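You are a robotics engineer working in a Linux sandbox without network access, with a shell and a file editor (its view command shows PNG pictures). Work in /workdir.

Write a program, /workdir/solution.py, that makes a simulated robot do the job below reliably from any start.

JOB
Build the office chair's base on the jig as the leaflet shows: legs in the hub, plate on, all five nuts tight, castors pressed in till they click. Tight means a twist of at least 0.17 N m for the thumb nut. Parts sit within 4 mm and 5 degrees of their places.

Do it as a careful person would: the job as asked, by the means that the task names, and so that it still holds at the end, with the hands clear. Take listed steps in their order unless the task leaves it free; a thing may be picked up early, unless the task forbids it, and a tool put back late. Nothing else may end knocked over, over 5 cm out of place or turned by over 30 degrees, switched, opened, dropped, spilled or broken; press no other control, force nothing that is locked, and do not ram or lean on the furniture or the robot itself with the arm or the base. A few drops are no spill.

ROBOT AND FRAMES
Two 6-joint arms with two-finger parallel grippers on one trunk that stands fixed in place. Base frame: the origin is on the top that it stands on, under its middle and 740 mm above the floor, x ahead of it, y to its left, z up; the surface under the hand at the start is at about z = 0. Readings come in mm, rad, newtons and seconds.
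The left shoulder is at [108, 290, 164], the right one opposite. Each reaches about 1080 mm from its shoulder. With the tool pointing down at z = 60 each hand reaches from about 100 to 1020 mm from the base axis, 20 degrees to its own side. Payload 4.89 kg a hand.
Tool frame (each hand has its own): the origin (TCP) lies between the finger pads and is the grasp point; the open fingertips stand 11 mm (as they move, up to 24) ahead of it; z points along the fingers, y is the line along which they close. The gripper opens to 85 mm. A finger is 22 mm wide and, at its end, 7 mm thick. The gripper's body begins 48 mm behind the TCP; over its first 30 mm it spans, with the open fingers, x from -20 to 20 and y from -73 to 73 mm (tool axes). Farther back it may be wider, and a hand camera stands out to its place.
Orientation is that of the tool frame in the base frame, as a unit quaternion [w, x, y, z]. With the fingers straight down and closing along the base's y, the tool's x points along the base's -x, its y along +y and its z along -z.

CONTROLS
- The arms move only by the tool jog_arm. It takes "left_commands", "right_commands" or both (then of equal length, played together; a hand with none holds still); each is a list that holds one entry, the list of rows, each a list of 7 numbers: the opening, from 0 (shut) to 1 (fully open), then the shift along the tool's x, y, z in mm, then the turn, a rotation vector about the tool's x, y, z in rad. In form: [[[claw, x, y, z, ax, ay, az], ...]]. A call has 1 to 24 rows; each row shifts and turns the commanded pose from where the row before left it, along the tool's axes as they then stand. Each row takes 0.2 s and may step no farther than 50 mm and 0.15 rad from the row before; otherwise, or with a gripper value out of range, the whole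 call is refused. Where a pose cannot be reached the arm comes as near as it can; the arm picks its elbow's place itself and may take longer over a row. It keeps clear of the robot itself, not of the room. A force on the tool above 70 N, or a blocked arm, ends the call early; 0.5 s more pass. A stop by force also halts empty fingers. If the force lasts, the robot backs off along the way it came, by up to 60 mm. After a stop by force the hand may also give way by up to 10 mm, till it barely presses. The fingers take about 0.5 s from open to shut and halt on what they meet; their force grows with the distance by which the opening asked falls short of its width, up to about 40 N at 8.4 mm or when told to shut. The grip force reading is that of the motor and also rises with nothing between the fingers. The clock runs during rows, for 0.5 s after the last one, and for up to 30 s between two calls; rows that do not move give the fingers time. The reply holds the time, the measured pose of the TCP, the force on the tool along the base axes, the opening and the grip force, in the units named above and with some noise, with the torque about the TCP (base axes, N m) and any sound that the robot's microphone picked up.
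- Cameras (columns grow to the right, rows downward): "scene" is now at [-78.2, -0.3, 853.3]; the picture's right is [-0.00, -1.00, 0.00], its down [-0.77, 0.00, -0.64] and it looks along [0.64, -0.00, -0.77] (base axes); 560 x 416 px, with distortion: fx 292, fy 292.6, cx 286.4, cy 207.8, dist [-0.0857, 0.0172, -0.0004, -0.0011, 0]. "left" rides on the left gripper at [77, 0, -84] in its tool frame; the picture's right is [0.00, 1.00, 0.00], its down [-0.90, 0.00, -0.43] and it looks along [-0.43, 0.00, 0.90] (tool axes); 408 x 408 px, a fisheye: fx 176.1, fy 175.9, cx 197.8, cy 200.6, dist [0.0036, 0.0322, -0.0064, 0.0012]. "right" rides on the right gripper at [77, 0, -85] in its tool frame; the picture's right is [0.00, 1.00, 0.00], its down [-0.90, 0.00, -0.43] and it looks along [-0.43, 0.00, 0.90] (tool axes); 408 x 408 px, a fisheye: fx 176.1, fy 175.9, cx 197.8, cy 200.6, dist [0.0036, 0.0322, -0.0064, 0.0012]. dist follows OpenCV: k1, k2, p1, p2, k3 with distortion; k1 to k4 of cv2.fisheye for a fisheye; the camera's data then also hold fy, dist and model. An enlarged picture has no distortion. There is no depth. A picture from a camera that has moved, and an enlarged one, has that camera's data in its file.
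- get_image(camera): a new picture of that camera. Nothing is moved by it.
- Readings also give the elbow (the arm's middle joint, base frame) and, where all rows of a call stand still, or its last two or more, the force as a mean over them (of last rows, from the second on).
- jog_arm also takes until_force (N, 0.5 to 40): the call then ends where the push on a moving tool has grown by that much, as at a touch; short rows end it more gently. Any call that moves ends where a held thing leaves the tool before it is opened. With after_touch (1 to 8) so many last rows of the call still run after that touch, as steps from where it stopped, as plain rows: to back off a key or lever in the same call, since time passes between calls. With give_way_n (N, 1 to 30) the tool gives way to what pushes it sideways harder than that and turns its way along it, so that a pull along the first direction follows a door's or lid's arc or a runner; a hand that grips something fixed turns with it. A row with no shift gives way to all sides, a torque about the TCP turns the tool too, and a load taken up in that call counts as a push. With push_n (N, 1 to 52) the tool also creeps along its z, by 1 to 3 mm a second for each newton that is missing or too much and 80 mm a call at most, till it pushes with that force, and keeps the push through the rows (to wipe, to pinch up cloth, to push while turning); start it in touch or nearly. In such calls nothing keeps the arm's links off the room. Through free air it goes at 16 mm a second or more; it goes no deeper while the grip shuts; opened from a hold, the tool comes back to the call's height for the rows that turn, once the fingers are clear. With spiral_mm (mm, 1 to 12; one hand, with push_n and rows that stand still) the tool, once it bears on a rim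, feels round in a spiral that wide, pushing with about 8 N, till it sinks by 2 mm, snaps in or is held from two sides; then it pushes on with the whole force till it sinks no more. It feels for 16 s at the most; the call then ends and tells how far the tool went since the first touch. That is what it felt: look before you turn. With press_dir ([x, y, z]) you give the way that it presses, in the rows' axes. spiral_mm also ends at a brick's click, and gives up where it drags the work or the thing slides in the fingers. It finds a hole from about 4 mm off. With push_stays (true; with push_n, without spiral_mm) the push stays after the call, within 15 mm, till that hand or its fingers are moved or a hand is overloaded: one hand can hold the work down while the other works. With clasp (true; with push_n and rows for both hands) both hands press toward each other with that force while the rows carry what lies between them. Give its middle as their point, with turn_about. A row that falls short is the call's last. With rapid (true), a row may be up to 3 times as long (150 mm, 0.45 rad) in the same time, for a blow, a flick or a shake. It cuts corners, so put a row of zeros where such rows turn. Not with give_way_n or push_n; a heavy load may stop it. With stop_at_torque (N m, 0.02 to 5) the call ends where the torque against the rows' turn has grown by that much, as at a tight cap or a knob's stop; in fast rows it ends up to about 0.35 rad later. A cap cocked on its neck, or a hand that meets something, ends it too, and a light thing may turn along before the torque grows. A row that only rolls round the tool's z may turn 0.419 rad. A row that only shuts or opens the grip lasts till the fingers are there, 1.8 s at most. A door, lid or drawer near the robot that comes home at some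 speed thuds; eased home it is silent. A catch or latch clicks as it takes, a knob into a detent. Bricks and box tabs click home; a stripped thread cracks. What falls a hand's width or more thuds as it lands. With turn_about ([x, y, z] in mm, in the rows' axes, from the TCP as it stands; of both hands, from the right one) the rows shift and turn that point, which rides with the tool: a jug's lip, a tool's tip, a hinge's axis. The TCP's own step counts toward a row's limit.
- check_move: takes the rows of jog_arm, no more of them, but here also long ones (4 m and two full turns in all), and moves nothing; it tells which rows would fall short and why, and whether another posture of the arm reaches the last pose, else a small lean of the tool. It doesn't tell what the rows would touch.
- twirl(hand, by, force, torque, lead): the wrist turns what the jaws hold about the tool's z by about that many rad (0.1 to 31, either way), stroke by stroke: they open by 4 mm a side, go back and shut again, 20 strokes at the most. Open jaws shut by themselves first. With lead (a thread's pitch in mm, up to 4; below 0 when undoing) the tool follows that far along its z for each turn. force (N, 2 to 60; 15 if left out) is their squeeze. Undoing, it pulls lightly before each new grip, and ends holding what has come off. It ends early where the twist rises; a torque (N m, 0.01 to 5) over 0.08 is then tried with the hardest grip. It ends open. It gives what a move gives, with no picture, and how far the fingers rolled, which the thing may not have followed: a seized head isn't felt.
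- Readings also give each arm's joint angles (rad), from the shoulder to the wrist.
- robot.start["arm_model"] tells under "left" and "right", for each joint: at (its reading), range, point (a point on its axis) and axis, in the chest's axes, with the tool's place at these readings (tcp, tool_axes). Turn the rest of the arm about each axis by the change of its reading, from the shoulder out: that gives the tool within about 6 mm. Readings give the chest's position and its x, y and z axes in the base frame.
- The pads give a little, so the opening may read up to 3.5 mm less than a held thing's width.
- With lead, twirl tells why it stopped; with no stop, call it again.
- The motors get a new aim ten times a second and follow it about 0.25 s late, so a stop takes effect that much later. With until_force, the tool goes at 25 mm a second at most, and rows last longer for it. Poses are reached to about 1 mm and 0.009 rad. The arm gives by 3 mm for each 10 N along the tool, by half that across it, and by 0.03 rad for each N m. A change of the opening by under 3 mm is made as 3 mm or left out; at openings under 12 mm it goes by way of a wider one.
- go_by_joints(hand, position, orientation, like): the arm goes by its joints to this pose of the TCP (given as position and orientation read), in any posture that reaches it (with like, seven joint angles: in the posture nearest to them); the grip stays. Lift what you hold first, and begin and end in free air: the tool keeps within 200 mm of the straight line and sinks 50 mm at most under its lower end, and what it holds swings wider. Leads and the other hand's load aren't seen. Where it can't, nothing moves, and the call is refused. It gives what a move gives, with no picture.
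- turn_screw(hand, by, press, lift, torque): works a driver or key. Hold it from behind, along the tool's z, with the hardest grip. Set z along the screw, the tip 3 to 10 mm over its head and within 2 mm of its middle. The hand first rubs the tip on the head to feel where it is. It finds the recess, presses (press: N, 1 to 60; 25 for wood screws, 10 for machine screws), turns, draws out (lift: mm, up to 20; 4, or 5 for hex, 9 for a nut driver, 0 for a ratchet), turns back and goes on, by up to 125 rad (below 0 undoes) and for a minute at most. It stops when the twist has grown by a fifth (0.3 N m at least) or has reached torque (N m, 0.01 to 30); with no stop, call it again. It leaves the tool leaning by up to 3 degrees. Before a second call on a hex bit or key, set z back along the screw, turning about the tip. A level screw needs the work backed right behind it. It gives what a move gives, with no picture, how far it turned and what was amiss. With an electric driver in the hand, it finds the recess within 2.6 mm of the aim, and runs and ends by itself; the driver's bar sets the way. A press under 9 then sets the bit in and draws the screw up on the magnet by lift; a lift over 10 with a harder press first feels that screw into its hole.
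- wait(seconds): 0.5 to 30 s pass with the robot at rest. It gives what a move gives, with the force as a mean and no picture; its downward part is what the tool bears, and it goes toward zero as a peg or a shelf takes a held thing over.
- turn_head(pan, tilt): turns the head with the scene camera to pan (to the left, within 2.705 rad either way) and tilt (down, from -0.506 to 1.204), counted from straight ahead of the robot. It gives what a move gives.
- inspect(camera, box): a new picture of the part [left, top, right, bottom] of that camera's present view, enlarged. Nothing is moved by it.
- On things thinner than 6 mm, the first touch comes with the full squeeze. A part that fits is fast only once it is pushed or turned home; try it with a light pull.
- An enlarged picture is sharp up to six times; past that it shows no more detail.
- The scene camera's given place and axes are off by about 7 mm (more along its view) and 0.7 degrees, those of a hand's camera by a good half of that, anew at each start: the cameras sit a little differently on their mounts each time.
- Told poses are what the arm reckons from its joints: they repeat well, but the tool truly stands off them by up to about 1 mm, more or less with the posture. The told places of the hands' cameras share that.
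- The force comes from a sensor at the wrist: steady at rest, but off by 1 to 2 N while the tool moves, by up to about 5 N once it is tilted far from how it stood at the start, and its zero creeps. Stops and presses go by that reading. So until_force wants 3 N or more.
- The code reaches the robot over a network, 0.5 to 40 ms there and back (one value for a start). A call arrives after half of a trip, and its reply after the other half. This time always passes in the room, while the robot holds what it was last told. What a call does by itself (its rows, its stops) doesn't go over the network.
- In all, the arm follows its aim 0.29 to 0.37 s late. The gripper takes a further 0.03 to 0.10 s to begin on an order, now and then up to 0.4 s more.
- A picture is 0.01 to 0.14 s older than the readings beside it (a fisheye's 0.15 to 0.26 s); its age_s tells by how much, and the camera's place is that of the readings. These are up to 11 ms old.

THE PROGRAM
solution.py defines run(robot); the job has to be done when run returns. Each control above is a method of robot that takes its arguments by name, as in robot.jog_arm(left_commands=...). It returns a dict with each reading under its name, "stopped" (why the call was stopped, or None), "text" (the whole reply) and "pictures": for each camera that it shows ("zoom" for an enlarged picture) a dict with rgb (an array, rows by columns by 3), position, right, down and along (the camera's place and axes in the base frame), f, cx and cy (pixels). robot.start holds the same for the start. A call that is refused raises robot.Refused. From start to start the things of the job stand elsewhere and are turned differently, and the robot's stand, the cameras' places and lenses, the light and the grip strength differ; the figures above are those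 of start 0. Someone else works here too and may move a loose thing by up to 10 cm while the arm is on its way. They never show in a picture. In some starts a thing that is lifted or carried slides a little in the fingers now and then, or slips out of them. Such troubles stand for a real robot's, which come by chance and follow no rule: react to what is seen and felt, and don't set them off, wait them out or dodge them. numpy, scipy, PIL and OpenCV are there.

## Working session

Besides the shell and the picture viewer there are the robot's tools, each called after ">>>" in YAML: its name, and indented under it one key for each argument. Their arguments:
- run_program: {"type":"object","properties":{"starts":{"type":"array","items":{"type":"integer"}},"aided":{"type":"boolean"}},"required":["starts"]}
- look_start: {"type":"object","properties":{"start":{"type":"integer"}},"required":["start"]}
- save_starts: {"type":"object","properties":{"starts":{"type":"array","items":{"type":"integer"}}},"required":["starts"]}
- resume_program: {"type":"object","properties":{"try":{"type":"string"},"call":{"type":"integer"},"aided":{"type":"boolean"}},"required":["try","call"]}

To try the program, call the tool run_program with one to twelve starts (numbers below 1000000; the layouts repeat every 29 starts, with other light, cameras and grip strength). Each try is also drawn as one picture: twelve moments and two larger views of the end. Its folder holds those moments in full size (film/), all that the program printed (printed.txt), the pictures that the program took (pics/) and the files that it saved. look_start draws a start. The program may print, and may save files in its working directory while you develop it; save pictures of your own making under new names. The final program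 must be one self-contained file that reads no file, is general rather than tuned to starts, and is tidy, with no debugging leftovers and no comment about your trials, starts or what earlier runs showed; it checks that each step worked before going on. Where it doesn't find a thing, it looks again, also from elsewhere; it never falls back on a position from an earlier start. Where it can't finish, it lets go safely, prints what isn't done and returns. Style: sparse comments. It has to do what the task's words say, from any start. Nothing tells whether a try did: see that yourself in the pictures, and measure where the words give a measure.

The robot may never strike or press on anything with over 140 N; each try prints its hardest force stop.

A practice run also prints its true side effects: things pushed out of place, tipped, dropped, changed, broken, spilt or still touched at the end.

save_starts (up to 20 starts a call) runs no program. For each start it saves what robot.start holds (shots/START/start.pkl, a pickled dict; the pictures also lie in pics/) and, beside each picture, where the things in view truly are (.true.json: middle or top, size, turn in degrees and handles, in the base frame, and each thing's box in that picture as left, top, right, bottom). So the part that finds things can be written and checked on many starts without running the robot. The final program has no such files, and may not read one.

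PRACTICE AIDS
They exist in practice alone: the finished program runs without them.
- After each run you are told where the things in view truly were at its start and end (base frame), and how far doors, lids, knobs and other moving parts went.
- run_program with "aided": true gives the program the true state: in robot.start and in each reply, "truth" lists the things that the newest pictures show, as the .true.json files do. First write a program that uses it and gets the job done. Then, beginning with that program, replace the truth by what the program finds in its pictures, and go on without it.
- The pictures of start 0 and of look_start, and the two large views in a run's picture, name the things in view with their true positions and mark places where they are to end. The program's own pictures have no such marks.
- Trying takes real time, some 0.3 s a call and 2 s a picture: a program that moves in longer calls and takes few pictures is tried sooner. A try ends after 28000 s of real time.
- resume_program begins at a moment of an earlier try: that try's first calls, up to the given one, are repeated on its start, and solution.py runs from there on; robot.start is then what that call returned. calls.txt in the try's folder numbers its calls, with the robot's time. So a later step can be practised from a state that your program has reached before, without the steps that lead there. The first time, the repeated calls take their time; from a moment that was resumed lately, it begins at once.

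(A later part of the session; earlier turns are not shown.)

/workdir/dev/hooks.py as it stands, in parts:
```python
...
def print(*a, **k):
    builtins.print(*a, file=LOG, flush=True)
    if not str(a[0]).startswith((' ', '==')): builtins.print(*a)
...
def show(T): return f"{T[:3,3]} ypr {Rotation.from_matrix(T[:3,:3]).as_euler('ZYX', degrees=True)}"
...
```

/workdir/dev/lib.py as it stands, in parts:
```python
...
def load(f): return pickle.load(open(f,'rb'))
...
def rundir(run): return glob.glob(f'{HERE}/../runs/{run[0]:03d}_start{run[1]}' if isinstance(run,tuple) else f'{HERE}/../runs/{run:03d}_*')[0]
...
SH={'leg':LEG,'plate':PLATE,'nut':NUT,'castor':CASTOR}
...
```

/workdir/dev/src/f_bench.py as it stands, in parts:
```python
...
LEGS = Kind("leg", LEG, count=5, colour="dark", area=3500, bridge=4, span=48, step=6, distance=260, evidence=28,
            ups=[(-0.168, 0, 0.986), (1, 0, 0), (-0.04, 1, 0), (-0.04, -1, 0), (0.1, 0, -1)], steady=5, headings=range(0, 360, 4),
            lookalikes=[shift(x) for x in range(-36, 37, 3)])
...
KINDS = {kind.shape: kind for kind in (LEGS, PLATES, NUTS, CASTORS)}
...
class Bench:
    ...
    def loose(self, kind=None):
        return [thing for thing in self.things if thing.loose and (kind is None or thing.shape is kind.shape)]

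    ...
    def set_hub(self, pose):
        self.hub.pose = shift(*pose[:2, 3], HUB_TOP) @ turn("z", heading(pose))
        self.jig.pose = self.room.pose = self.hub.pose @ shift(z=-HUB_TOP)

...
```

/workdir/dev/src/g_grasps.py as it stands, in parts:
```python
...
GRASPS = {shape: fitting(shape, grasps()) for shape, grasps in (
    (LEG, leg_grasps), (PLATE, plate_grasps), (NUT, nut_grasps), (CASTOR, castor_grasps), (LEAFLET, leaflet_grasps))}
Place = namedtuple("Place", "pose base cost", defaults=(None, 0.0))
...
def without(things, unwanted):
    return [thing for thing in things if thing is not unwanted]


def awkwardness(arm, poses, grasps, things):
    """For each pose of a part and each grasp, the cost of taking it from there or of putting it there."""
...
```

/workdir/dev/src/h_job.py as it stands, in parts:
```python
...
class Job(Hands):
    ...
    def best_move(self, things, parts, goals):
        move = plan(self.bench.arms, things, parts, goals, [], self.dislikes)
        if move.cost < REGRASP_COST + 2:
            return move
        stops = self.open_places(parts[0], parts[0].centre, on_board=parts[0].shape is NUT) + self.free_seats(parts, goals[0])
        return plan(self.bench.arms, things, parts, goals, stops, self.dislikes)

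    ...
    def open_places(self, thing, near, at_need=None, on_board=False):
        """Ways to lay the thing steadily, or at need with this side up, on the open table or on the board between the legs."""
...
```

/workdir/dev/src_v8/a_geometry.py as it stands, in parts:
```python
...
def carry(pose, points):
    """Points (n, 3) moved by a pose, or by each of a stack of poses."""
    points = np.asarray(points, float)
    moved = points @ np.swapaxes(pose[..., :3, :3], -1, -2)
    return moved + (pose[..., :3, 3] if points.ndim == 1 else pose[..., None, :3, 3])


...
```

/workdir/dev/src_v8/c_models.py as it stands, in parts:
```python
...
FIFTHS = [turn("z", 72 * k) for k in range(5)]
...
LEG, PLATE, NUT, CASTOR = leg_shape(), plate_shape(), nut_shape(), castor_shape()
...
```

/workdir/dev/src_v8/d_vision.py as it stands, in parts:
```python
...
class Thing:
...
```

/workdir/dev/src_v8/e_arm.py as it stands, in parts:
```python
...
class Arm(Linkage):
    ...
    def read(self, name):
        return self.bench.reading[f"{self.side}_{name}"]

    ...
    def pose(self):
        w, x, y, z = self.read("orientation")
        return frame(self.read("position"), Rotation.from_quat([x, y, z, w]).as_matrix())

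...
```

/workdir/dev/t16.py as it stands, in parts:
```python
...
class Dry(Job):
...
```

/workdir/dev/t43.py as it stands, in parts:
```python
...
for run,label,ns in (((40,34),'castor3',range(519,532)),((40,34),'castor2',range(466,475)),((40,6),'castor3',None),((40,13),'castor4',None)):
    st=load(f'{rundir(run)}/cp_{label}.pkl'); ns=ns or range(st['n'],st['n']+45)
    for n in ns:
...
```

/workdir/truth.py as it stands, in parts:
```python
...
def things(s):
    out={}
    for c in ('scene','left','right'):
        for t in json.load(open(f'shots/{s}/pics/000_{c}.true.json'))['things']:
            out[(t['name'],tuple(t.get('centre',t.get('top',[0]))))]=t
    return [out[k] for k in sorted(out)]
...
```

```bash
cd /workdir/dev; cat src/e_arm.py; cat t30.py
```

```text
# ---------------------------------------------------------------- the arms

TOOL_LENGTH = 242.0
JOINT_LOW = np.array([-2.2, -1.2, 0.25, 0.25, 0.4, -3.0])
JOINT_HIGH = np.array([1.5, 1.7, 2.65, 3.0, np.pi - 0.4, 3.0])
SHOULDER_ROOM = 28.0
PLAY = 12.0
BACK = 50.0
HOME = (-0.05, -0.35, 1.75, 1.4, np.pi / 2, 0)
CAMERA = frame((77, 0, -84.5), [[0, -0.9026, -0.4305], [1, 0, 0], [0, -0.4305, 0.9026]])


def fingertip(width):
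    """How far the fingertips stand ahead of the TCP at an opening."""
    return np.sqrt(57.15 ** 2 - (width / 2 - 4.9) ** 2) - 32


def hand_balls(width):
    """The gripper and its camera as balls (x, y, z, radius) in the tool frame."""
    half, tip = width / 2, fingertip(width)
    finger = [(x, half + 3.7, tip - z, 3.7) for x in (-7.5, 0, 7.5) for z in (3.5, 10, 17, 24, 31)]
    finger += [(x, half + 9.5, tip - z, 3.7) for x in (-4, 4) for z in (11, 19, 27)]
    finger += [(x, half + y, tip - z, r) for x in (-6, 6) for y, z, r in ((10, 38, 8), (17, 45, 9), (24, 52, 10))]
    finger += [(0, 0.55 * half + 30, tip - 72, 21), (0, 59, -62 - 0.62 * half, 11), (0, 0.3 * half + 12, -68, 21), (0, 42, -92, 24)]
    body = [(0, 0, -105, 42), (0, 0, -145, 46), (0, 0, -190, 46), (79, 0, -97, 25), (53, 0, -115, 16)]
    body += [(-43, y, z, 14.5) for y in (-5, 5) for z in (-91, -112)]
    return np.vstack([finger, np.array(finger) * (1, -1, 1, 1), body])


def spin(axis, angles):
    return Rotation.from_rotvec(np.outer(angles, np.eye(3)["xyz".index(axis)])).as_matrix()


class Linkage:
    """One arm's kinematics. The left arm is the mirror image of the right."""

    def __init__(self, side):
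        self.mirror = np.diag([1.0, -1.0 if side == "left" else 1.0, 1.0, 1.0])
        self.shoulder = np.array([60.0, -420.0, 164.0])

    def _points(self, q):
        def out(angle, length):
            return length * np.c_[np.sin(angle), 0 * angle, np.cos(angle)]
        elbow = out(q[:, 1], 425)
        wrist = elbow + out(q[:, 1] + q[:, 2], 392)
        return elbow, wrist, wrist + out(q[:, 1] + q[:, 2] - q[:, 3] + np.pi / 2, 100) + (0, 134, 0)

    def forward(self, q):
        swing = spin("z", q[:, 0])
        poses = np.tile(np.eye(4), (len(q), 1, 1))
        poses[:, :3, :3] = (swing @ spin("y", q[:, 1] + q[:, 2] - q[:, 3]) @ spin("x", np.pi / 2 - q[:, 4])
                            @ DOWN[:3, :3] @ spin("z", q[:, 5]))
        poses[:, :3, 3] = self.shoulder + (swing @ self._points(q)[2][..., None])[..., 0] + TOOL_LENGTH * poses[:, :3, 2]
        return self.mirror @ poses @ self.mirror

    def solve(self, poses):
        """Joint angles for a stack of tool poses, and which of them lie within the joints' ranges."""
        poses = self.mirror @ poses @ self.mirror
        x, y, z = (poses[:, :3, 3] - TOOL_LENGTH * poses[:, :3, 2] - self.shoulder).T
        radius = np.maximum(np.hypot(x, y), 135)
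        q1 = np.arctan2(y, x) - np.arcsin(134 / radius)
        local = spin("z", -q1) @ poses[:, :3, :3]
        pitch, roll = np.arctan2(-local[:, 0, 2], -local[:, 2, 2]), np.arcsin(np.clip(-local[:, 1, 2], -1, 1))
        out, up = np.sqrt(radius ** 2 - 134 ** 2) - 100 * np.cos(pitch), z + 100 * np.sin(pitch)
        q3 = np.arccos(np.clip((out ** 2 + up ** 2 - 425 ** 2 - 392 ** 2) / (2 * 425 * 392), -1, 1))
        q2 = np.arctan2(out, up) - np.arctan2(392 * np.sin(q3), 425 + 392 * np.cos(q3))
        rest = DOWN[:3, :3] @ spin("x", roll) @ spin("y", -pitch) @ local
        q = np.c_[q1, q2, q3, q2 + q3 - pitch, np.pi / 2 + roll, np.arctan2(rest[:, 1, 0], rest[:, 0, 0])]
        return q, np.all((q > JOINT_LOW) & (q < JOINT_HIGH), axis=1)

    def balls(self, q):
        """The links as balls (x, y, z, radius) from the shoulder out, for a stack of joint angles."""
        elbow, wrist, hand = self._points(q)
        y = np.array([0, 1, 0])
        links = [(0 * elbow + k * y, 75) for k in (70, 138)]
        links += [(k * elbow + 138 * y, 52) for k in np.linspace(0.15, 0.75, 8)] + [(0.93 * elbow + 138 * y, 86)]
        links += [(elbow + k * y, 62) for k in (10, 60)] + [(0.87 * elbow + 0.13 * wrist + 7 * y, 58)]
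        links += [(elbow + k * (wrist - elbow) + 7 * y, 42) for k in np.linspace(0.25, 0.9, 6)]
        links += [(wrist - 5 * y, 62)] + [(wrist + k * y, 46) for k in (60, 134)] + [(hand, 50), (1.5 * hand - 0.5 * (wrist + 134 * y), 42)]
        centres = np.stack([centre for centre, _ in links], 1) @ np.swapaxes(spin("z", q[:, 0]), 1, 2) + self.shoulder
        return np.dstack([carry(self.mirror, centres), np.tile([radius for _, radius in links], (len(q), 1))])


def placed(pose, balls):
    centres = carry(pose, balls[:, :3])
    return np.concatenate([centres, np.broadcast_to(balls[:, 3:], (*centres.shape[:-1], 1))], -1)


def gap(balls, things, most=25.0):
    """How far each ball is from the nearest thing, up to most."""
    gaps = np.full(len(balls), most)
    reach = balls[:, 3] + most
    for thing in things:
        corners = carry(thing.pose, thing.shape.corners)
        near = np.flatnonzero(balls[:, 2] - reach < corners[:, 2].max())
        for k in (1, 0):
            near = near[abs(balls[near, k] - balls[near, k].clip(corners[:, k].min(), corners[:, k].max())) < reach[near]]
        if len(near):
            distance = thing.shape.distance(carry(inv(thing.pose), balls[near, :3]), reach[near])
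            gaps[near] = np.minimum(gaps[near], distance - balls[near, 3])
    return gaps


def between(a, b, shares):
    step = untwist(inv(a) @ b)
    return np.array([a @ twist(share * step) for share in shares])


def detours(start, end, clear):
    """Ways between two postures, from trees of clear steps grown at random from both."""
    chance, trees = np.random.default_rng(0), ([[start]], [[end]])
    for k in range(300):
        own, other = trees[k % 2], trees[1 - k % 2]
        way = own[chance.integers(len(own))]
        q = way[-1] + chance.normal(0, 0.25, 6) + (0, -0.1, 0, -0.1, 0, 0)
        if clear([way[-1], q]):
            own.append([*way, q])
            way = own[-1] + min(other, key=lambda way: norm(way[-1] - q))[::-1]
            yield way[::-1] if k % 2 else way


class Arm(Linkage):
    """Moves one arm, and knows what it holds."""

    def __init__(self, bench, side):
        super().__init__(side)
        self.bench, self.side = bench, side
        self.aim, self.claw = self.pose, 1.0
        self.mount = np.eye(4)
        self.parked = Thing(PARKED, self.mirror)
        self.load, self.hold, self.grasp = None, None, None

    def read(self, name):
        return self.bench.reading[f"{self.side}_{name}"]

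    @property
    def pose(self):
        w, x, y, z = self.read("orientation")
        return frame(self.read("position"), Rotation.from_quat([x, y, z, w]).as_matrix())

    @property
    def joints(self):
        return np.delete(self.read("joint angles"), 2)

    @property
    def width(self):
        return float(np.clip(self.read("gripper_width"), 0, 85))

    @property
    def holding(self):
        return self.load is not None and self.width > self.grasp.width / 2

    @property
    def other(self):
        return next(arm for arm in self.bench.arms if arm is not self)

    def body(self):
        return np.vstack([self.balls(self.joints[None])[0], placed(self.pose, hand_balls(self.width))])

    def clearance(self, poses, width, things, load=None, most=25.0):
        """The least gap at each tool pose, the links' gaps counting half; minus infinity where it is out of reach."""
        q, reached = self.solve(poses)
        hand = hand_balls(width) if load is None else np.vstack([hand_balls(width), load])
        links, hands = self.balls(q[reached]) + (0, 0, 0, 4), placed(poses[reached], hand)
        found = [share * gap(balls.reshape(-1, 4), [*things, self.other.parked], most / share).reshape(balls.shape[:2])
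                 for balls, share in ((links, 0.5), (hands, 1.0))]
        found += [norm(hands[..., :3] - links[:, [k], :3], axis=2) - hands[..., 3] - links[:, [k], 3] - SHOULDER_ROOM for k in range(6)]
        # Bent far inward, the gripper's wide side would meet the wrist.
        found.append(300 * (2.47 + 0.3 * np.sin(q[reached, 5:] - 1) ** 4 - q[reached, 4:5]))
        gaps = np.full(len(poses), -np.inf)
        gaps[reached] = np.hstack(found).min(1)
        return gaps

    def jog(self, poses, rest=0, **options):
        """Plays one row to each pose and then some rows at rest; gives the reason if it was stopped."""
        poses = [self.aim, *poses]
        poses += [poses[-1]] * rest
        rows = [[self.claw, *map(float, untwist(inv(a) @ b))] for a, b in zip(poses, poses[1:])]
        for first in range(0, len(rows), 24):
            stopped = self.bench.call("jog_arm", **{f"{self.side}_commands": [rows[first:first + 24]]}, **options)["stopped"]
            if stopped:
                break
        distance, angle = apart(poses[-1], self.pose)
        astray = stopped or {"push_n", "give_way_n"} & set(options) or distance > 2.5 or angle > 1.2
        self.aim = self.pose if astray else between(poses[-1], self.pose, [0.5])[0]
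        return stopped

    def line(self, goal, stride=20.0, rest=0, **options):
        distance, angle = apart(self.aim, goal)
        count = int(max(distance / stride, angle / 5)) + 1
        return self.jog(between(self.aim, goal, np.arange(1, count + 1) / count), rest, **options)

    def press(self, force, poses=(), **options):
        """Pushes straight down, at rest or on the way through some poses."""
        return self.jog(poses, rest=0 if len(poses) else 6, push_n=force, press_dir=[-float(value) for value in self.aim[2, :3]], **options)

    def weigh(self):
        """The upward force on the tool at rest."""
        self.jog([], rest=3)
        return self.read("ft_force")[2]

    def grip(self, width):
        self.claw = float(np.clip(width / 85, 0, 1))
        self.jog([], rest=1)

    def back_off(self):
        self.line(self.aim @ shift(z=-BACK), stride=12, rest=2)

    def let_go(self):
        thing, self.load = self.load, None
        thing.pose = self.pose @ self.hold
        self.grip(max(self.width, self.grasp.width) + PLAY)
        self.back_off()
        return thing

    def check_load(self):
        if not self.holding:
            raise Trouble(f"the {self.side} hand has lost its load")

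    def route(self, goal):
        """Tool poses for a clear way to the goal: low and straight with a load, else an arc, at need a way round."""
        things = [thing for thing in self.bench.things if thing is not self.load]
        load = None if self.load is None else placed(self.hold, self.load.shape.skin())
        width = max(self.width, 85 * self.claw)
        start, end = self.solve(np.array([self.aim, goal]))[0].clip(JOINT_LOW + 1e-3, JOINT_HIGH - 1e-3)
        ends = self.forward(np.array([start, end]))
        at_ends = self.clearance(ends, width, things, load)

        def clear(way, room):
            poses = self.forward(np.vstack([self._stretch(a, b)[0] for a, b in zip(way, way[1:])]))
            gone = norm(poses[:, None, :3, 3] - ends[:, :3, 3], axis=2)
            return np.all(self.clearance(poses, width, things, load) >= np.minimum(room, (at_ends + room / 120 * gone).min(1) - 1.5))

        def level(lift):
            poses = self.forward(np.linspace(start, end, 2 + int(apart(*ends)[0] / 150)))
            poses[:, :2, 3] = np.linspace(*ends[:, :2, 3], len(poses))
            poses[:, 2, 3] = ends[:, 2, 3].max() + lift
            return [start, *self.solve(poses)[0], end]

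        def around(room):
            return detours(start, end, lambda way: clear(way, room))

        raised = np.array([0, -1, 0, -1, 0, 0])
        low = [level(lift) for lift in (0, 25, 50, 80, 120, 170) if self.load]
        direct = low + [[start, start + a * raised, end + b * raised, end]
                        for a, b in sorted(itertools.product((0, 0.08, 0.18, 0.32, 0.5), repeat=2), key=sum)]
        for room, ways in ((18, low), (12, low), (18, direct), (7, low), (18, around(18)), (6, direct), (6, around(6)), (3, direct)):
            for way in ways:
                if clear(way, room):
                    return [pose for a, b in zip(way, way[1:]) if abs(a - b).max() > 1e-3 for pose in self.forward(self._stretch(a, b)[1])]
        raise Trouble(f"the {self.side} arm has no clear way")

    def _stretch(self, a, b):
        """Joint angles from a to b: close together for checking, and one to a row, eased at both ends."""
        poses = self.forward(np.linspace(a, b, 21))
        steps = np.array([apart(first, second) for first, second in zip(poses, poses[1:])]).max(0) * 20
        size = max(steps[0] / (32 if self.load else 42), steps[1] / 7.5, abs(a - b).max() / 0.16)
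        count = int(size) + 3
        pace = np.minimum(1, np.minimum(np.arange(count) + 1, count - np.arange(count)) / 2.5)
        return np.linspace(a, b, int(3 * size) + 3)[1:], a + np.outer(np.cumsum(pace) / pace.sum(), b - a)

    def travel(self, goal):
        """Through free air to the goal, and to rest there."""
        self.other.make_way()
        stopped = self.jog(self.route(goal), rest=2)
        if not stopped and apart(self.aim, goal)[0] > 0.5:
            stopped = self.line(goal, rest=2)
        if stopped:
            raise Trouble(f"the {self.side} arm was stopped: {stopped}")

    def make_way(self):
        home = self.forward(np.array([HOME]))[0]
        if apart(self.pose, home)[0] > 30 and self.jog(self.route(home)):
            raise Trouble(f"the {self.side} arm could not make way")

    def regard(self, point, distance, tilt=0, unlike=None):
        """Brings the camera this far from the point, at about this tilt and on another side than unlike, if it can."""
        views = [(a, t, r, d) for t in (0, 15, 30, 45) for a in range(0, 360 if t else 1, 45)
                 for r in range(0, 360, 45) for d in (1, 1.3, 1.7)]
        poses = np.array([shift(*point) @ turn("z", a) @ turn("y", t) @ turn("z", r) @ DOWN @ shift(-77, 0, 84.5 - d * distance)
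                          for a, t, r, d in views])
        eyes = carry(poses, CAMERA[:3, 3])
        tilts, distances = np.array(views)[:, [1, 3]].T
        costs = norm((self.solve(poses)[0] - self.joints) * (2, 2, 2, 1, 1, 0.6), axis=1) + abs(tilts - tilt) / 12 + 6 * distances
        if unlike is not None:
            costs += 100 * (unit(eyes - point) @ unit(unlike - point) > np.cos(np.radians(24)))
        costs[self.clearance(poses, 85, self.bench.things) < 12] = np.inf
        for k in np.argsort(costs)[:np.sum(costs < np.inf)]:
            if not any(thing.hides(point[None] + (0, 0, 25), eyes[k])[0] for thing in self.bench.things if thing.shape is LEAFLET):
                self.claw = 1.0
                self.travel(poses[k])
                return True
        return False

    def picture(self, point=None, radius=0.0):
        """The hand camera's whole view, or the part around a point, enlarged."""
        if point is None:
            data = self.bench.call("get_image", camera=self.side)["pictures"][self.side]
        else:
            lens = self.bench.lenses[self.side]
            x, y, z = carry(inv(self.pose @ CAMERA @ self.mount), point)
            middle = (lens["cx"], lens["cy"]) + lens["f"] * np.arctan2(np.hypot(x, y), z) * unit([x, y])
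            half = np.clip(lens["f"] * np.arctan(radius / norm([x, y, z])), 34, 130)
            middle = middle.clip(half, len(lens["rgb"]) - half)
            corners = [int(value) for value in np.r_[middle - half, middle + half]]
            data = self.bench.call("inspect", camera=self.side, box=corners)["pictures"]["zoom"]
        return Picture(data, self.mount, self.bench.body())
# Monte Carlo of fallen parts
exec(open('t16.py').read().replace("__name__=='__main__'","False"))
import io,contextlib as cl
def state(n,kind,k):
    j=Dry(n); b=j.bench; H=b.hub.pose; order=[LEGS,PLATES,NUTS,CASTORS]; steps=list(j.steps)
    first={LEGS:0,PLATES:5,NUTS:6,CASTORS:11}[kind]
    for i,st in enumerate(steps[:first+k]):
        kk=LEGS if i<5 else PLATES if i<6 else NUTS if i<11 else CASTORS
        t=b.loose(kk)[0]; t.loose=False
        t.pose=H if kk is PLATES else H@st[2]@(np.eye(4) if kk is LEGS else STUD@shift(z=3) if kk is NUTS else SOCKET)
    for t in b.loose():
        if any(j.crowds(t,o) for o in b.things if not o.loose and o.shape in KINDS): t.pose=j.open_places(t,t.centre)[0].pose
    return j,steps[first+k]
def fallen(j,kind,r,up,xy):
    b=j.bench; t=b.loose(kind)[0]; P=shift(*carry(b.jig.pose,(*xy,0)))@turn('z',r.uniform(0,360))@resting(kind.shape,up)
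    others=without(b.things,t)
    for z in (65,12,0):
        Q=shift(z=z)@P; sk=placed(Q,kind.shape.skin()); low=sk[sk[:,2]<z+3]
        if np.mean(gap(low,others)<3)>(0.8 if z!=12 else 0.1):
            if gap(sk,others).min()>-1 and gap(placed(shift(z=2)@Q,kind.shape.skin()),others).min()>-1: t.pose=Q; return t
            return None
UPS={NUTS:[(0,0,1),(0,0,-1),(1,0,0),(.87,0,.49),(.87,0,.49),(.87,0,.49)],CASTORS:[(0,1,0),(0,-1,0),(-.71,0,.71),(-.71,0,.71),(1,0,.05)],LEGS:[LEGS.ups[k] for k in (0,2,3,4)],PLATES:[(0,0,1)]}
if __name__=='__main__':
  kind={'nut':NUTS,'castor':CASTORS,'leg':LEGS,'plate':PLATES}[sys.argv[1]]; r=np.random.default_rng(int(sys.argv[3]) if sys.argv[3:] else 0); done=0; bad=0
  while done<int(sys.argv[2]):
    n=int(r.integers(18)); k=int(r.integers(kind.count)) if kind is not NUTS and kind is not CASTORS else 4
    j,st=state(n,kind,k); up=UPS[kind][r.integers(len(UPS[kind]))]
    xy=r.normal(0,130,2) if kind is NUTS and r.random()<.6 else (r.uniform(-300,280),r.uniform(-600,600) if kind is not LEGS else r.uniform(-500,0))
    t=fallen(j,kind,r,up,xy)
    if t is None: continue
    P=t.pose
    if kind is LEGS:
        for o in j.bench.loose(kind):
            if o is not t: j.bench.things.remove(o)
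    done+=1; t0=time.time(); out=io.StringIO()
    with cl.redirect_stdout(out): ok=j.attempt(*st)
    bad+=not ok
    print('ok ' if ok else 'BAD',n,k,np.round(xy),'z%.0f'%carry(P,kind.shape.centre)[2],up,'yaw %.0f'%heading(P),' '.join(j.log),out.getvalue().strip()[:70],f'{time.time()-t0:.0f}s',flush=True)
    if not ok: pickle.dump((n,k,P),open(f'/tmp/bad_{sys.argv[1]}_{done}.pkl','wb'))
  print(bad,'of',done)
```

```bash
cd /workdir/dev; cat t16.py; cat > t60.py <<'E'
exec(open('t16.py').read().replace("__name__=='__main__'","False"))
def job_at(run,label,n):
    j=Dry(n); b=j.bench; st=load(f'{rundir(run)}/cp_{label}.pkl'); b.set_hub(st['hub']); b.leaflet.pose=st['leaflet']; j.leaflet_home=st['home']
    b.things[:]=[t for t in b.things if t.shape not in KINDS]+[Thing(SH[k],T,l) for k,T,l in st['things']]
    return j
if __name__=='__main__':
    j=job_at((47,4),'leg4',4); b=j.bench
    goals=[Place(b.hub.pose@FIFTHS[3],b.hub)]
    for t in b.loose(LEGS):
        print(show(t.pose))
        for arm in b.arms:
            a=awkwardness(arm,[t.pose],GRASPS[LEG],without(b.things,t))[0]
            print(arm.side,[(k,round(x,1)) for k,x in enumerate(a) if x<np.inf])
        stops=j.open_places(t,t.centre); print(len(stops), {tuple(np.round(carry(p.pose,LEG.centre)[:2])) for p in stops})
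        print(j.best_move(b.things,[t],goals).cost)
    print(len(GRASPS[LEG]))
    for k,g in enumerate(GRASPS[LEG]): print(k,g.width,g.pose[:3,3],g.pose[:3,2],g.pose[:3,0]) if k>60 else 0
E
python3 t60.py
```

```text
# offline dry run of the planner on true layouts
exec(open('lib.py').read().replace('__file__','"lib.py"'))
print({name(Thing(s,None)):len(g) for s,g in GRASPS.items()})
SEED=int(os.environ.get('SEED',0))
class Dry(Job):
    def __init__(s,n):
        Job.__init__(s,FakeRobot(n)); s.bench=true_bench(n); s.leaflet_home=s.bench.leaflet.pose; s.steps.pop(0); s.log=[]; r=np.random.default_rng(n+SEED)
        for t in s.bench.loose(CASTORS):
            if abs(t.pose[2,1])>.9 and r.random()<.5: t.pose=t.pose@shift(*CASTOR.centre)@turn('x',180)@shift(*-CASTOR.centre)
    def study(s,arm,thing):
        return True
    def take(s,arm,thing,grasp):
        arm.load,arm.hold,arm.grasp=thing,inv(grasp.pose),grasp; arm.let_go=lambda: setattr(arm,'load',None); s.log.append(f'{arm.side[0].upper()}{name(thing)[:2]}{s.move.cost:.0f}')
    def lift(s,arm): pass
    def swivel(s,arm,place):
        arm.aim=arm.load.pose@inv(arm.hold); arm.jog=lambda *a,**k: None; arm.bench.reading[arm.side+'_gripper_width']=arm.grasp.width
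        r=Job.swivel(s,arm,place)
        if r: arm.load.pose=place.pose; s.log[-1]+='~'
        return r
    def set_down(s,arm,place): arm.load.pose=place.pose; s.log[-1]+='>table'
    def insert(s,arm,place):
        if place.cost: s.log[-1]+={-2:'>own',2:'>OTHER',40:'(SWIVEL)'}[place.cost]
        arm.load.pose=place.pose
    def start_thread(s,arm,place): arm.load.pose=place.pose
    def press_home(s,arm): return True
    def straighten(s,*a): pass
    def glance(s,arm,thing,slack=None): return True
    def tighten(s,nut,seat):
        g=[g for g in GRASPS[NUT] if lean(g.pose)>179 and g.cost<1]
        c=min(awkwardness(a,[nut.pose],g,without(s.bench.things,nut)).min() for a in s.bench.arms)
        if c>2: s.log.append(f'twirl{c:.0f}')
    def slide_leaflet(s,goal):
        b=s.bench; c=s.leaflet_move(goal)
        if c.cost==np.inf: raise Trouble("leaflet out of reach")
        s.log.append(f"LEAF{(goal-s.leaflet_home)[0,3]:.0f},{(goal-s.leaflet_home)[1,3]:.0f}[{c.arm.side[0]}{c.cost:.0f}]"); b.leaflet.pose=goal
    def old(s,goal):
        b=s.bench; c=plan(b.arms,b.things,[b.leaflet],[Place(goal)],[],Counter())
        s.log.append(f'LEAF{(goal-s.leaflet_home)[0,3]:.0f},{(goal-s.leaflet_home)[1,3]:.0f}[{c.arm.side[0]}{c.cost:.0f}]'); b.leaflet.pose=goal
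    def recover(s): pass
    def drag(s,arm,tool,step): s.log.append(f'DRAG{norm(step):.0f}t{180-lean(tool):.0f}')
ATTEMPTS=1
if __name__=='__main__':
  for n in map(int,sys.argv[1:]) if sys.argv[1:] else range(18):
    j=Dry(n); t0=time.time()
    for st in j.steps:
        ok=j.attempt(*st); j.log.append('|')
        if not ok: break
    j.move_leaflet(j.leaflet_home) if apart(j.leaflet_home,j.bench.leaflet.pose)[0]>15 else 0
    print(n,true_hub(n)[:2],' '.join(j.log),f'{time.time()-t0:.0f}s',flush=True)
{'leg': 90, 'clamp plate': 180, 'thumb nut': 240, 'castor': 366, 'leaflet': 54}
[ 799.84 -562.95   26.75] ypr [86.88  1.77 89.4 ]
left []
right [(72, np.float64(0.0)), (73, np.float64(0.0)), (74, np.float64(0.6)), (75, np.float64(0.6)), (76, np.float64(1.4))]
60 {(np.float64(841.0), np.float64(-444.0))}
46.02475473793968
[ 609.77 -368.45   26.57] ypr [ 27.17   1.77 -90.5 ]
left []
right [(59, np.float64(0.5)), (60, np.float64(0.5)), (61, np.float64(0.0)), (62, np.float64(0.0)), (63, np.float64(0.6)), (64, np.float64(1.7))]
120 {(np.float64(641.0), np.float64(-369.0)), (np.float64(641.0), np.float64(-419.0))}
32.872351408845624
90
61 37.5 [124.   -13.45 -14.3 ] [ 0.  1. -0.] [-0.99  0.   -0.12]
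62 37.5 [124.   -13.45 -14.3 ] [ 0.  1. -0.] [ 0.99 -0.    0.12]
63 37.5 [130.67 -11.64 -13.49] [-0.5   0.87 -0.06] [-0.86 -0.5  -0.1 ]
64 37.5 [130.67 -11.64 -13.49] [-0.5   0.87 -0.06] [0.86 0.5  0.1 ]
65 37.5 [133.44  -9.51 -13.16] [-0.7   0.71 -0.08] [-0.7  -0.71 -0.08]
66 37.5 [113.07   7.71 -15.62] [ 0.81 -0.57  0.1 ] [-0.57 -0.82 -0.07]
67 37.5 [113.07   7.71 -15.62] [ 0.81 -0.57  0.1 ] [0.57 0.82 0.07]
68 37.5 [114.56   9.51 -15.44] [ 0.7  -0.71  0.08] [-0.7  -0.71 -0.08]
69 37.5 [114.56   9.51 -15.44] [ 0.7  -0.71  0.08] [0.7  0.71 0.08]
70 37.5 [117.33  11.64 -15.11] [ 0.5  -0.87  0.06] [-0.86 -0.5  -0.1 ]
71 37.5 [117.33  11.64 -15.11] [ 0.5  -0.87  0.06] [0.86 0.5  0.1 ]
72 37.5 [124.    13.45 -14.3 ] [ 0. -1. -0.] [-0.99 -0.   -0.12]
73 37.5 [124.    13.45 -14.3 ] [ 0. -1. -0.] [0.99 0.   0.12]
74 37.5 [130.67  11.64 -13.49] [-0.5  -0.87 -0.06] [-0.86  0.5  -0.1 ]
75 37.5 [130.67  11.64 -13.49] [-0.5  -0.87 -0.06] [ 0.86 -0.5   0.1 ]
76 37.5 [133.44   9.51 -13.16] [-0.7  -0.71 -0.08] [-0.7   0.71 -0.08]
77 46.3 [114.95  -0.   -22.42] [0.74 0.   0.67] [-0.67  0.    0.74]
78 46.3 [114.95  -0.   -22.42] [0.74 0.   0.67] [ 0.67 -0.   -0.74]
79 46.3 [116.5   -0.   -23.87] [0.62 0.   0.79] [-0.79  0.    0.62]
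80 46.3 [116.5   -0.   -23.87] [0.62 0.   0.79] [ 0.79 -0.   -0.62]
81 46.3 [119.23  -0.   -25.48] [0.39 0.   0.92] [-0.92  0.    0.39]
82 46.3 [119.23  -0.   -25.48] [0.39 0.   0.92] [ 0.92 -0.   -0.39]
83 46.3 [125.46  -0.   -26.37] [-0.12  0.    0.99] [-0.99  0.   -0.12]
84 46.3 [125.46  -0.   -26.37] [-0.12  0.    0.99] [ 0.99 -0.    0.12]
85 46.3 [131.3   -0.   -24.02] [-0.6  0.   0.8] [-0.8 -0.  -0.6]
86 46.3 [131.3   -0.   -24.02] [-0.6  0.   0.8] [ 0.8 -0.   0.6]
87 46.3 [133.57  -0.   -21.8 ] [-0.79  0.    0.62] [-0.62 -0.   -0.79]
88 35.6 [256.68   0.     4.  ] [-1.  0. -0.] [-0.  0.  1.]
89 35.6 [256.68   0.     4.  ] [-1.  0. -0.] [ 0.  0. -1.]
```

```bash
cd /workdir/dev; grep -h "take #.* leg .*" ../runs/047_*/log.txt | grep -v "cost [0-5]\.[0-9] .*to seat" | cut -c1-200; cat > t61.py <<'E'
exec(open('t60.py').read().replace("if __name__=='__main__':","if False:"))
j=job_at((47,9),'tidyingup',9); b=j.bench
goals=[Place(b.hub.pose@FIFTHS[1],b.hub)]
for t in b.loose(LEGS):
    print(show(t.pose))
t=b.loose(LEGS)[-1]
for arm in b.arms:
    a=awkwardness(arm,[t.pose],GRASPS[LEG],without(b.things,t))[0]
    print(arm.side,[(k,round(x,1)) for k,x in enumerate(a) if x<np.inf])
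stops=j.open_places(t,t.centre); print(len(stops), {tuple(np.round(carry(p.pose,LEG.centre)[:2])) for p in stops})
print(j.best_move(b.things,[t],goals).cost)
print(b.hub.pose[:3,3], show(b.leaflet.pose))
E
python3 t61.py; sed -n '/DROP leg #138/,$p' ../runs/047_start9/log.txt | grep -v check_seats | cut -c1-230 | head -14
```

```text
  take #189 right leg at [537.2 -21.3  34. ] cost 21.5 w 37.5 g [130.7  11.6 -13.5] ypr [-30.2  -6.   93.5] to table [ 591.7 -334.3  -38.8] ypr [-90. -90.   0.]
  take #221 right leg at [ 811.7 -108.6   26.9] cost 44.4 w 46.3 g [125.5  -0.  -26.4] ypr [180.    6.9   0. ] to table [ 412.5 -368.8   -2.8] ypr [ -0.   -5.7 180. ]
  take #236 right leg at [ 615.1 -316.1   21.5] cost 35.9 w 46.3 g [133.6  -0.  -21.8] ypr [180.   51.9   0. ] to table [ 561.1 -376.7  -38.8] ypr [ 60. -90.   0.]
  take #255 right leg at [ 565.3 -368.   115.9] cost 18.5 w 35.6 g [256.7   0.    4. ] ypr [  0. -90.   0.] to table [ 540.7 -359.6  -38.8] ypr [-90. -90.   0.]
  take #217 right leg at [ 694.8 -237.9   28.5] cost 22.9 w 37.5 g [133.4  -9.5 -13.2] ypr [-134.8    4.9   94.9] to table [ 674.  -388.5  -38.8] ypr [-150.  -90.    0.]
  take #234 right leg at [ 665.9 -394.3  115.5] cost 6.1 w 47.3 g [119.7   0.   -1.8] ypr [180. -40. 180.] to seat [664.9  45.7  62. ] ypr [-72.   0.   0.]
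  take #122 right leg at [ 570.4 -405.3   17.7] cost 11.4 w 47.3 g [112.   0.   1.] ypr [180.   0. 180.] to seat [765.5  -4.7  62. ] ypr [143.9   0.    0. ]
  take #182 right leg at [ 890.4 -405.3   17.6] cost 11.4 w 47.3 g [112.   0.   1.] ypr [180.   0. 180.] to seat [765.5  -4.7  62. ] ypr [-72.1   0.    0. ]
  take #270 right leg at [ 730.3 -405.3   17.6] cost 10.8 w 43.4 g [158.    0.    7.6] ypr [  0.   0. 180.] to seat [765.5  -4.7  62. ] ypr [-144.1    0.     0. ]
  take #456 right leg at [ 659.2 -148.5   34.6] cost 1.1 w 37.5 g [124.  -13.4 -14.3] ypr [180.    6.9  90. ] to table [ 536.9 -403.    27.9] ypr [ -2.3   2.3 -90. ]
  take #472 right leg at [ 659.  -148.7   33.4] cost 1.1 w 37.5 g [124.  -13.4 -14.3] ypr [  0.   -6.9 -90. ] to table [ 549.9 -482.2   27.9] ypr [ 27.7   2.3 -90. ]
  take #486 right leg at [ 659.2 -148.8   33.3] cost 2.1 w 37.5 g [117.3 -11.6 -15.1] ypr [-30.2  -6.  -86.5] to table [ 845.3 -433.6   27.9] ypr [177.7   2.3 -90. ]
  take #500 right leg at [ 658.9 -148.3   33.4] cost 2.1 w 37.5 g [117.3 -11.6 -15.1] ypr [149.8   6.   86.5] to table [ 781.5 -292.4   27.9] ypr [-122.3    2.3  -90. ]
  take #515 right leg at [ 658.3 -148.    33.7] cost 3.1 w 37.5 g [124.  -13.4 -14.3] ypr [180.    6.9  90. ] to table [ 536.9 -403.    27.9] ypr [ -2.3   2.3 -90. ]
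  take #529 right leg at [ 658.6 -147.8   33.6] cost 3.1 w 37.5 g [124.  -13.4 -14.3] ypr [  0.   -6.9 -90. ] to table [ 549.9 -482.2   27.9] ypr [ 27.7   2.3 -90. ]
  take #544 right leg at [ 658.9 -148.7   33.5] cost 3.4 w 37.5 g [114.6  -9.5 -15.4] ypr [-45.2  -4.9 -85.1] to table [ 832.3 -354.5   27.9] ypr [-152.3    2.3  -90. ]
{'leg': 90, 'clamp plate': 180, 'thumb nut': 240, 'castor': 366, 'leaflet': 54}
[ 840.57 -506.62   54.02] ypr [89.82  9.97  0.53]
[ 600.02 -506.84   53.  ] ypr [89.84  9.74 -0.5 ]
[ 761.03 -506.96   53.07] ypr [90.07  9.65  1.32]
[ 680.85 -506.81   55.62] ypr [90.35 10.12  5.49]
[557.01 133.17   8.73] ypr [  19.35   -6.01 -179.83]
left [(81, np.float64(3.0)), (82, np.float64(3.3)), (83, np.float64(0.2)), (84, np.float64(0.8)), (85, np.float64(1.0)), (86, np.float64(2.8)), (87, np.float64(1.7))]
right [(81, np.float64(3.0)), (82, np.float64(5.5)), (83, np.float64(0.2)), (84, np.float64(2.8))]
0 set()
inf
[715.76  45.2   62.  ] [481.44  27.53  -0.21] ypr [6.99 0.13 0.09]
DROP leg #138 at [738.9 129.9 206.9]
leg 1: dropped on purpose
  look_at #138 [738.9 129.9   0. ] 340
    recognise leg [146] -> [545.  119.8   7.2] ypr [  17.6   -6.7 -175.2] 0.81 75 | est-true [1.8 1.3 0.3] yaw 18.0 tilt 174 8.6s
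  make_room #146 cost inf
    study leg [149, 151] [-1.1 -1.3  0.3 -4.2 -0.5 -0.7] 0.76 126 | est-true [0.7 0.  0.6] yaw 18.0 tilt 174
    recognise leg [149, 151] -> [544.5 115.9   8.9] ypr [  18.3   -6.2 -179.5] 0.77 127 | est-true [0.7 0.  0.7] yaw 18.0 tilt 174 36.4s
  drag #151 left [689.7 164.   76.9] ypr [180.   0. 180.] [12.5 21.7  0. ]
    #154 t=326.6 jog_arm {'until_force': 3} p=[690.1, 164.0, 75.3] F=[0.1, -0.5, 0.5] w=0.0 g=35.3 ['stopped in row 6 (left hand): TOUCH']
    #155 t=328.3 jog_arm {'push_n': 6} p=[701.6, 184.4, 75.2] F=[-1.8, -3.4, 6.1] w=0.0 g=35.1 []
    study leg [160, 162] [-0.7 -1.9 -0.8  0.2 -0.1 -0.9] 0.76 122 | est-true [ 1.5  0.8 -0.1] yaw 19.0 tilt 174
    recognise leg [160, 162] -> [557.2 133.5   8.5] ypr [  19.3   -6.  -179.3] 0.76 125 | est-true [ 1.7  0.9 -0.1] yaw 19.0 tilt 174 59.7s
  make_room #162 cost inf
    study leg [166, 168] [-0.6 -0.2 -0.4 -0.3 -0.  -0.1] 0.75 120 | est-true [ 1.2  0.7 -0.5] yaw 19.0 tilt 174
```

```bash
cd /workdir/dev; for v in 3 5 7 8; do grep -n -A8 "def blob" src_v$v/f_bench.py | grep -n "HUB"; done; cat src/d_vision.py; sed -n '/DROP clamp/,$p' ../runs/047_start12/log.txt | grep -v check_seats | cut -c1-200 | head -8;  sed -n '/DROP clamp/,$p' ../runs/047_start1/log.txt | grep -v check_seats | cut -c1-200 | head -8
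```

```text
5:194-            if thing.shape is HUB or thing.shape in KINDS and KINDS[thing.shape].colour == kind.colour:
5:213-            if thing.shape is HUB or thing.shape in KINDS and KINDS[thing.shape].colour == kind.colour:
5:237-            if thing.shape is HUB or thing.shape in KINDS and KINDS[thing.shape].colour == kind.colour:
5:238-            if thing.shape is HUB or thing.shape in KINDS and KINDS[thing.shape].colour == kind.colour:


# ---------------------------------------------------------------- seeing

@dataclass(eq=False)
class Thing:
    shape: Shape
    pose: np.ndarray
    loose: bool = False

    @property
    def centre(self):
        return carry(self.pose, self.shape.centre)

    def hides(self, points, eye, skin=0.5):
        rays = unit(eye - points)
        near = norm(np.cross(self.centre - points, rays), axis=1) < self.shape.radius + abs(skin)
        local = inv(self.pose)
        near[near] = self.shape.hides(carry(local, points[near]), carry(local, eye), skin)
        return near


class Picture:
    def __init__(self, data, mount, balls):
        """mount corrects the camera's told pose; balls (x, y, z, radius) stand for the robot."""
        self.data, self.mount = data, mount
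        self.told = frame(data["position"], np.transpose([data["right"], data["down"], data["along"]]))
        self.balls = balls[norm(balls[:, :3] - self.eye, axis=1) > balls[:, 3] + 15]
        self.tones = np.sqrt(data["rgb"].astype(np.float32) / 255)
        self.blurred = {}

    @property
    def eye(self):
        return (self.told @ self.mount)[:3, 3]

    def project(self, points, nudge=np.eye(4)):
        data, pose = self.data, self.told @ self.mount @ nudge
        x, y, z = np.moveaxis((points - pose[:3, 3]) @ pose[:3, :3], -1, 0)
        if data.get("model") == "fisheye":
            radius = np.hypot(x, y) + 1e-9
            angle = np.arctan2(radius, z)
            gain = angle * np.polyval([*data["dist"][3::-1], 1], np.minimum(angle, 1.6) ** 2) / radius
        else:
            gain = 1 / np.maximum(z, 1e-3)
            if data.get("model"):
                gain *= np.polyval([*data["dist"][1::-1], 1], np.minimum((x * x + y * y) * gain ** 2, 2))
        return np.stack([data["cx"] + data["f"] * gain * x, data["cy"] + data.get("fy", data["f"]) * gain * y], -1)

    def scale(self, point):
        """Pixels to the millimetre."""
        return self.data["f"] / norm(point - self.eye)

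    def frames(self, pixels):
        inside = np.all((pixels > 4) & (pixels < np.array(self.tones.shape[1::-1]) - 5), axis=-1)
        if self.data.get("model") == "fisheye":
            inside &= norm(pixels - (self.data["cx"], self.data["cy"]), axis=-1) < 0.46 * len(self.tones)
        return inside

    def shows(self, points, scenery=(), skin=0.5):
        shown = self.frames(self.project(points))
        rays, toward = points[shown] - self.eye, self.balls[:, :3] - self.eye
        depth = np.clip(unit(rays) @ toward.T, 0, norm(rays, axis=1)[:, None])
        miss = (toward ** 2).sum(1) - 2 * depth * (unit(rays) @ toward.T) + depth ** 2
        shown[shown] = np.all(miss > (self.balls[:, 3] + 2) ** 2, axis=1)
        for thing in scenery:
            shown[shown] = ~thing.hides(points[shown], self.eye, skin)
        return shown

    def smooth(self, grain):
        """The blurred picture and the noise of a difference across that grain."""
        if grain not in self.blurred:
            image = cv2.GaussianBlur(self.tones, (0, 0), 0.8 * grain)
            noise = np.percentile(norm(image[::3, 2 * grain:] - image[::3, :-2 * grain], axis=2), 30)
            self.blurred[grain] = image, noise
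        return self.blurred[grain]

    def edges(self, shape, pose, scenery):
        """The shape's edge rows that this picture should show, in the shape's frame."""
        rows = shape.outline(carry(inv(pose), self.eye))
        return rows[self.shows(carry(pose, rows[:, :3]), scenery)]

    def trace(self, rows, pose):
        """Pixels of edge rows, the direction across each, and whether that is known to be the lighter side."""
        pixels = self.project(carry(pose, rows[:, :3]))
        along = unit(self.project(carry(pose, rows[:, :3] + 0.1 * rows[:, 3:6])) - pixels)
        across = along[:, ::-1] * (-1, 1)
        lighter = ((self.project(carry(pose, rows[:, :3] + 0.1 * rows[:, 6:])) - pixels) * across).sum(1)
        return pixels, across * np.where(lighter < 0, -1, 1)[:, None], np.any(rows[:, 6:], axis=1)


def sample(image, pixels):
    pixels = pixels.astype(np.float32)
    return cv2.remap(image, pixels[..., 0], pixels[..., 1], cv2.INTER_CUBIC, borderMode=cv2.BORDER_REPLICATE)


def match(picture, rows, pose, window):
    """For each edge row the likeliest edge within window pixels: its place, the way across it and its weight."""
    pixels, across, sided = picture.trace(rows, pose)
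    grain = max(1, round(window / 5))
    image, noise = picture.smooth(grain)
    steps = np.arange(-window - grain, window + 1.1 * grain, grain / 4)
    probes = pixels[:, None] + steps[:, None] * across[:, None]
    profile = np.mean([sample(image, probes + k * grain * across[:, None, ::-1] * (-1, 1)) for k in (-2, -1, 0, 1, 2)], axis=0)
    change, steps = profile[:, 8:] - profile[:, :-8], steps[5:-5]
    strength = norm(change, axis=2) * ((change.sum(2) > 0) | ~sided[:, None])
    before, middle, after = strength[:, :-2], strength[:, 1:-1], strength[:, 2:]
    peaks = (middle - 1.5 * noise - 0.005).clip(0) * (middle >= before) * (middle > after)
    best = np.arange(len(rows)), np.argmax(np.sqrt(peaks) * np.exp(-(steps / window) ** 2), axis=1)
    vertex = (before - after)[best] / np.minimum(2 * (before - 2 * middle + after)[best], -1e-6)
    offset = steps[best[1]] + grain / 4 * vertex.clip(-1, 1)
    return pixels + offset[:, None] * across, across, (peaks[best] / 0.03).clip(0, 1)


Fit = namedtuple("Fit", "pose share evidence")


def likeliest(fits):
    return max(fits, key=lambda found: found.evidence)


def fit(shape, pose, pictures, slack, windows=(5, 3, 1.5, 0.8), scenery=(), pivot=None, mount_slack=None):
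    """Lays the shape's edges onto the pictures; gives the pose and how well the edges are met.

    slack is how far the pose may be off about the pivot (mm and degrees). With mount_slack the pictures' mount
    is corrected as well.
    """
    pivot = shift(*carry(pose, shape.centre)) if pivot is None else pivot
    slack = np.r_[slack, [] if mount_slack is None else mount_slack]
    slack = np.where(np.arange(len(slack)) % 6 < 3, slack, np.radians(slack))
    numbers, start = np.zeros(len(slack)), inv(pivot) @ pose

    def misses(numbers):
        now = pivot @ twist(numbers[:6] * slack[:6]) @ start
        nudge = np.eye(4) if mount_slack is None else twist(numbers[6:] * slack[6:])
        return np.concatenate([((picture.project(carry(now, rows[:, :3]), nudge) - found) * across).sum(1)
                               for picture, rows, found, across, _, _ in views])

    for window in windows:
        views = []
        for picture in pictures:
            rows = picture.edges(shape, pose, scenery)
            if len(rows) >= 12:
                scale = picture.scale(pivot[:3, 3])
                width = max(2.0, window * scale)
                views.append((picture, rows, *match(picture, rows, pose, width),
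                              np.tile([width, 0.3 + 0.15 * scale, min(1.0, 30 / len(rows))], (len(rows), 1))))
        if not views:
            return Fit(pose, 0.0, -np.inf)
        weights = np.concatenate([view[4] for view in views])
        width, error, share = np.vstack([view[5] for view in views]).T
        for _ in range(3):
            miss = misses(numbers)
            slopes = np.transpose([(misses(numbers + 1e-3 * step) - miss) / 1e-3 for step in np.eye(len(slack))])
            trust = weights * share / error ** 2 / (1 + (3 * miss / width) ** 2)
            numbers -= np.linalg.solve(slopes.T * trust @ slopes + np.eye(len(slack)), slopes.T * trust @ miss + numbers)
        pose = pivot @ twist(numbers[:6] * slack[:6]) @ start
        if mount_slack is not None:
            for picture in pictures:
                picture.mount = picture.mount @ twist(numbers[6:] * slack[6:])
            miss, numbers[6:] = misses(np.r_[numbers[:6], np.zeros(6)]), 0
        else:
            miss = misses(numbers)
    met = np.sqrt(weights) * (abs(miss) < 2 * error)
    return Fit(pose, float(met.mean()), float((met - 0.45).sum() - (numbers ** 2).sum()))


def search(shape, poses, pictures, span, step, scenery=(), count=4):
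    """The best few of these poses, each tried at level offsets of up to span."""
    ticks = np.arange(-span, span + step / 2, step)
    offsets = box(ticks, ticks, [0])
    scores, counts = np.zeros((len(poses), len(offsets))), np.zeros((len(poses), len(offsets)))
    ways = circle((0, 0, 0), "z", 1, np.arange(16) * 22.5)[1][:, :2].astype(np.float32)
    for picture in pictures:
        reach = max(1, round(0.7 * step * picture.scale(carry(poses[0], shape.centre))))
        image, noise = picture.smooth(max(1, reach // 3))
        slope = np.stack([cv2.Sobel(image.sum(2), cv2.CV_32F, *order) for order in ((1, 0), (0, 1))], -1) * max(1, reach // 3) / 7
        size = norm(slope, axis=2, keepdims=True) + 1e-6
        answer = np.sqrt(((size - 2 * noise - 0.005) / 0.1).clip(0, 1)) * (slope @ ways.T / size).clip(0) ** 8
        answer = cv2.dilate(answer, cv2.getStructuringElement(cv2.MORPH_ELLIPSE, (2 * reach + 1,) * 2))
        answer = np.dstack([answer, np.maximum(answer, np.roll(answer, 8, axis=2))]) - 0.7 * answer.mean(2, keepdims=True)
        for k, pose in enumerate(poses):
            rows = picture.edges(shape, pose, scenery) if span < shape.radius / 2 else shape.outline(carry(inv(pose), picture.eye))
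            rows = rows[::1 + len(rows) // 150]
            _, across, sided = picture.trace(rows, pose)
            pixels = picture.project(carry(pose, rows[:, :3]) + offsets[:, None]).round()
            inside = picture.frames(pixels)
            u, v = np.moveaxis((pixels * inside[..., None]).astype(int), -1, 0)
            scores[k] += (answer[v, u, np.argmax(across @ ways.T, axis=1) + 16 * ~sided] * inside).sum(1)
            counts[k] += inside.sum(1)
    scores /= counts + 0.2 * counts.max() + 1
    best = []
    for index in np.argsort(-scores, axis=None)[:400]:
        k, j = divmod(index, len(offsets))
        pose = shift(*offsets[j]) @ poses[k]
        if len(best) < count and all(norm(carry(pose, shape.corners) - carry(other, shape.corners), axis=1).max() > 3 * step
                                     for other in best):
            best.append(pose)
    return best
DROP clamp plate #336 at [ 713.4 -105.2  150.1]
clamp plate: dropped on purpose
  look_at #336 [ 713.4 -105.2    0. ] 340
  look_at #340 [ 625.2 -105.3    0. ] 340
  look_at #342 [ 865.2 -105.4    0. ] 340
  look_at #344 [625.4 134.7   0. ] 340
  look_at #348 [ 625.1 -345.3    0. ] 340
  look_at #352 [865.4 134.6   0. ] 340
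DROP clamp plate #240 at [614.2 -54.7 167.5]
clamp plate: dropped on purpose
  look_at #240 [614.2 -54.7   0. ] 340
  look_at #244 [524.6 -55.    0. ] 340
  look_at #246 [764.6 -54.9   0. ] 340
  look_at #248 [524.5 185.    0. ] 340
  look_at #252 [ 524.6 -295.     0. ] 340
  look_at #255 [764.5 185.1   0. ] 340
```

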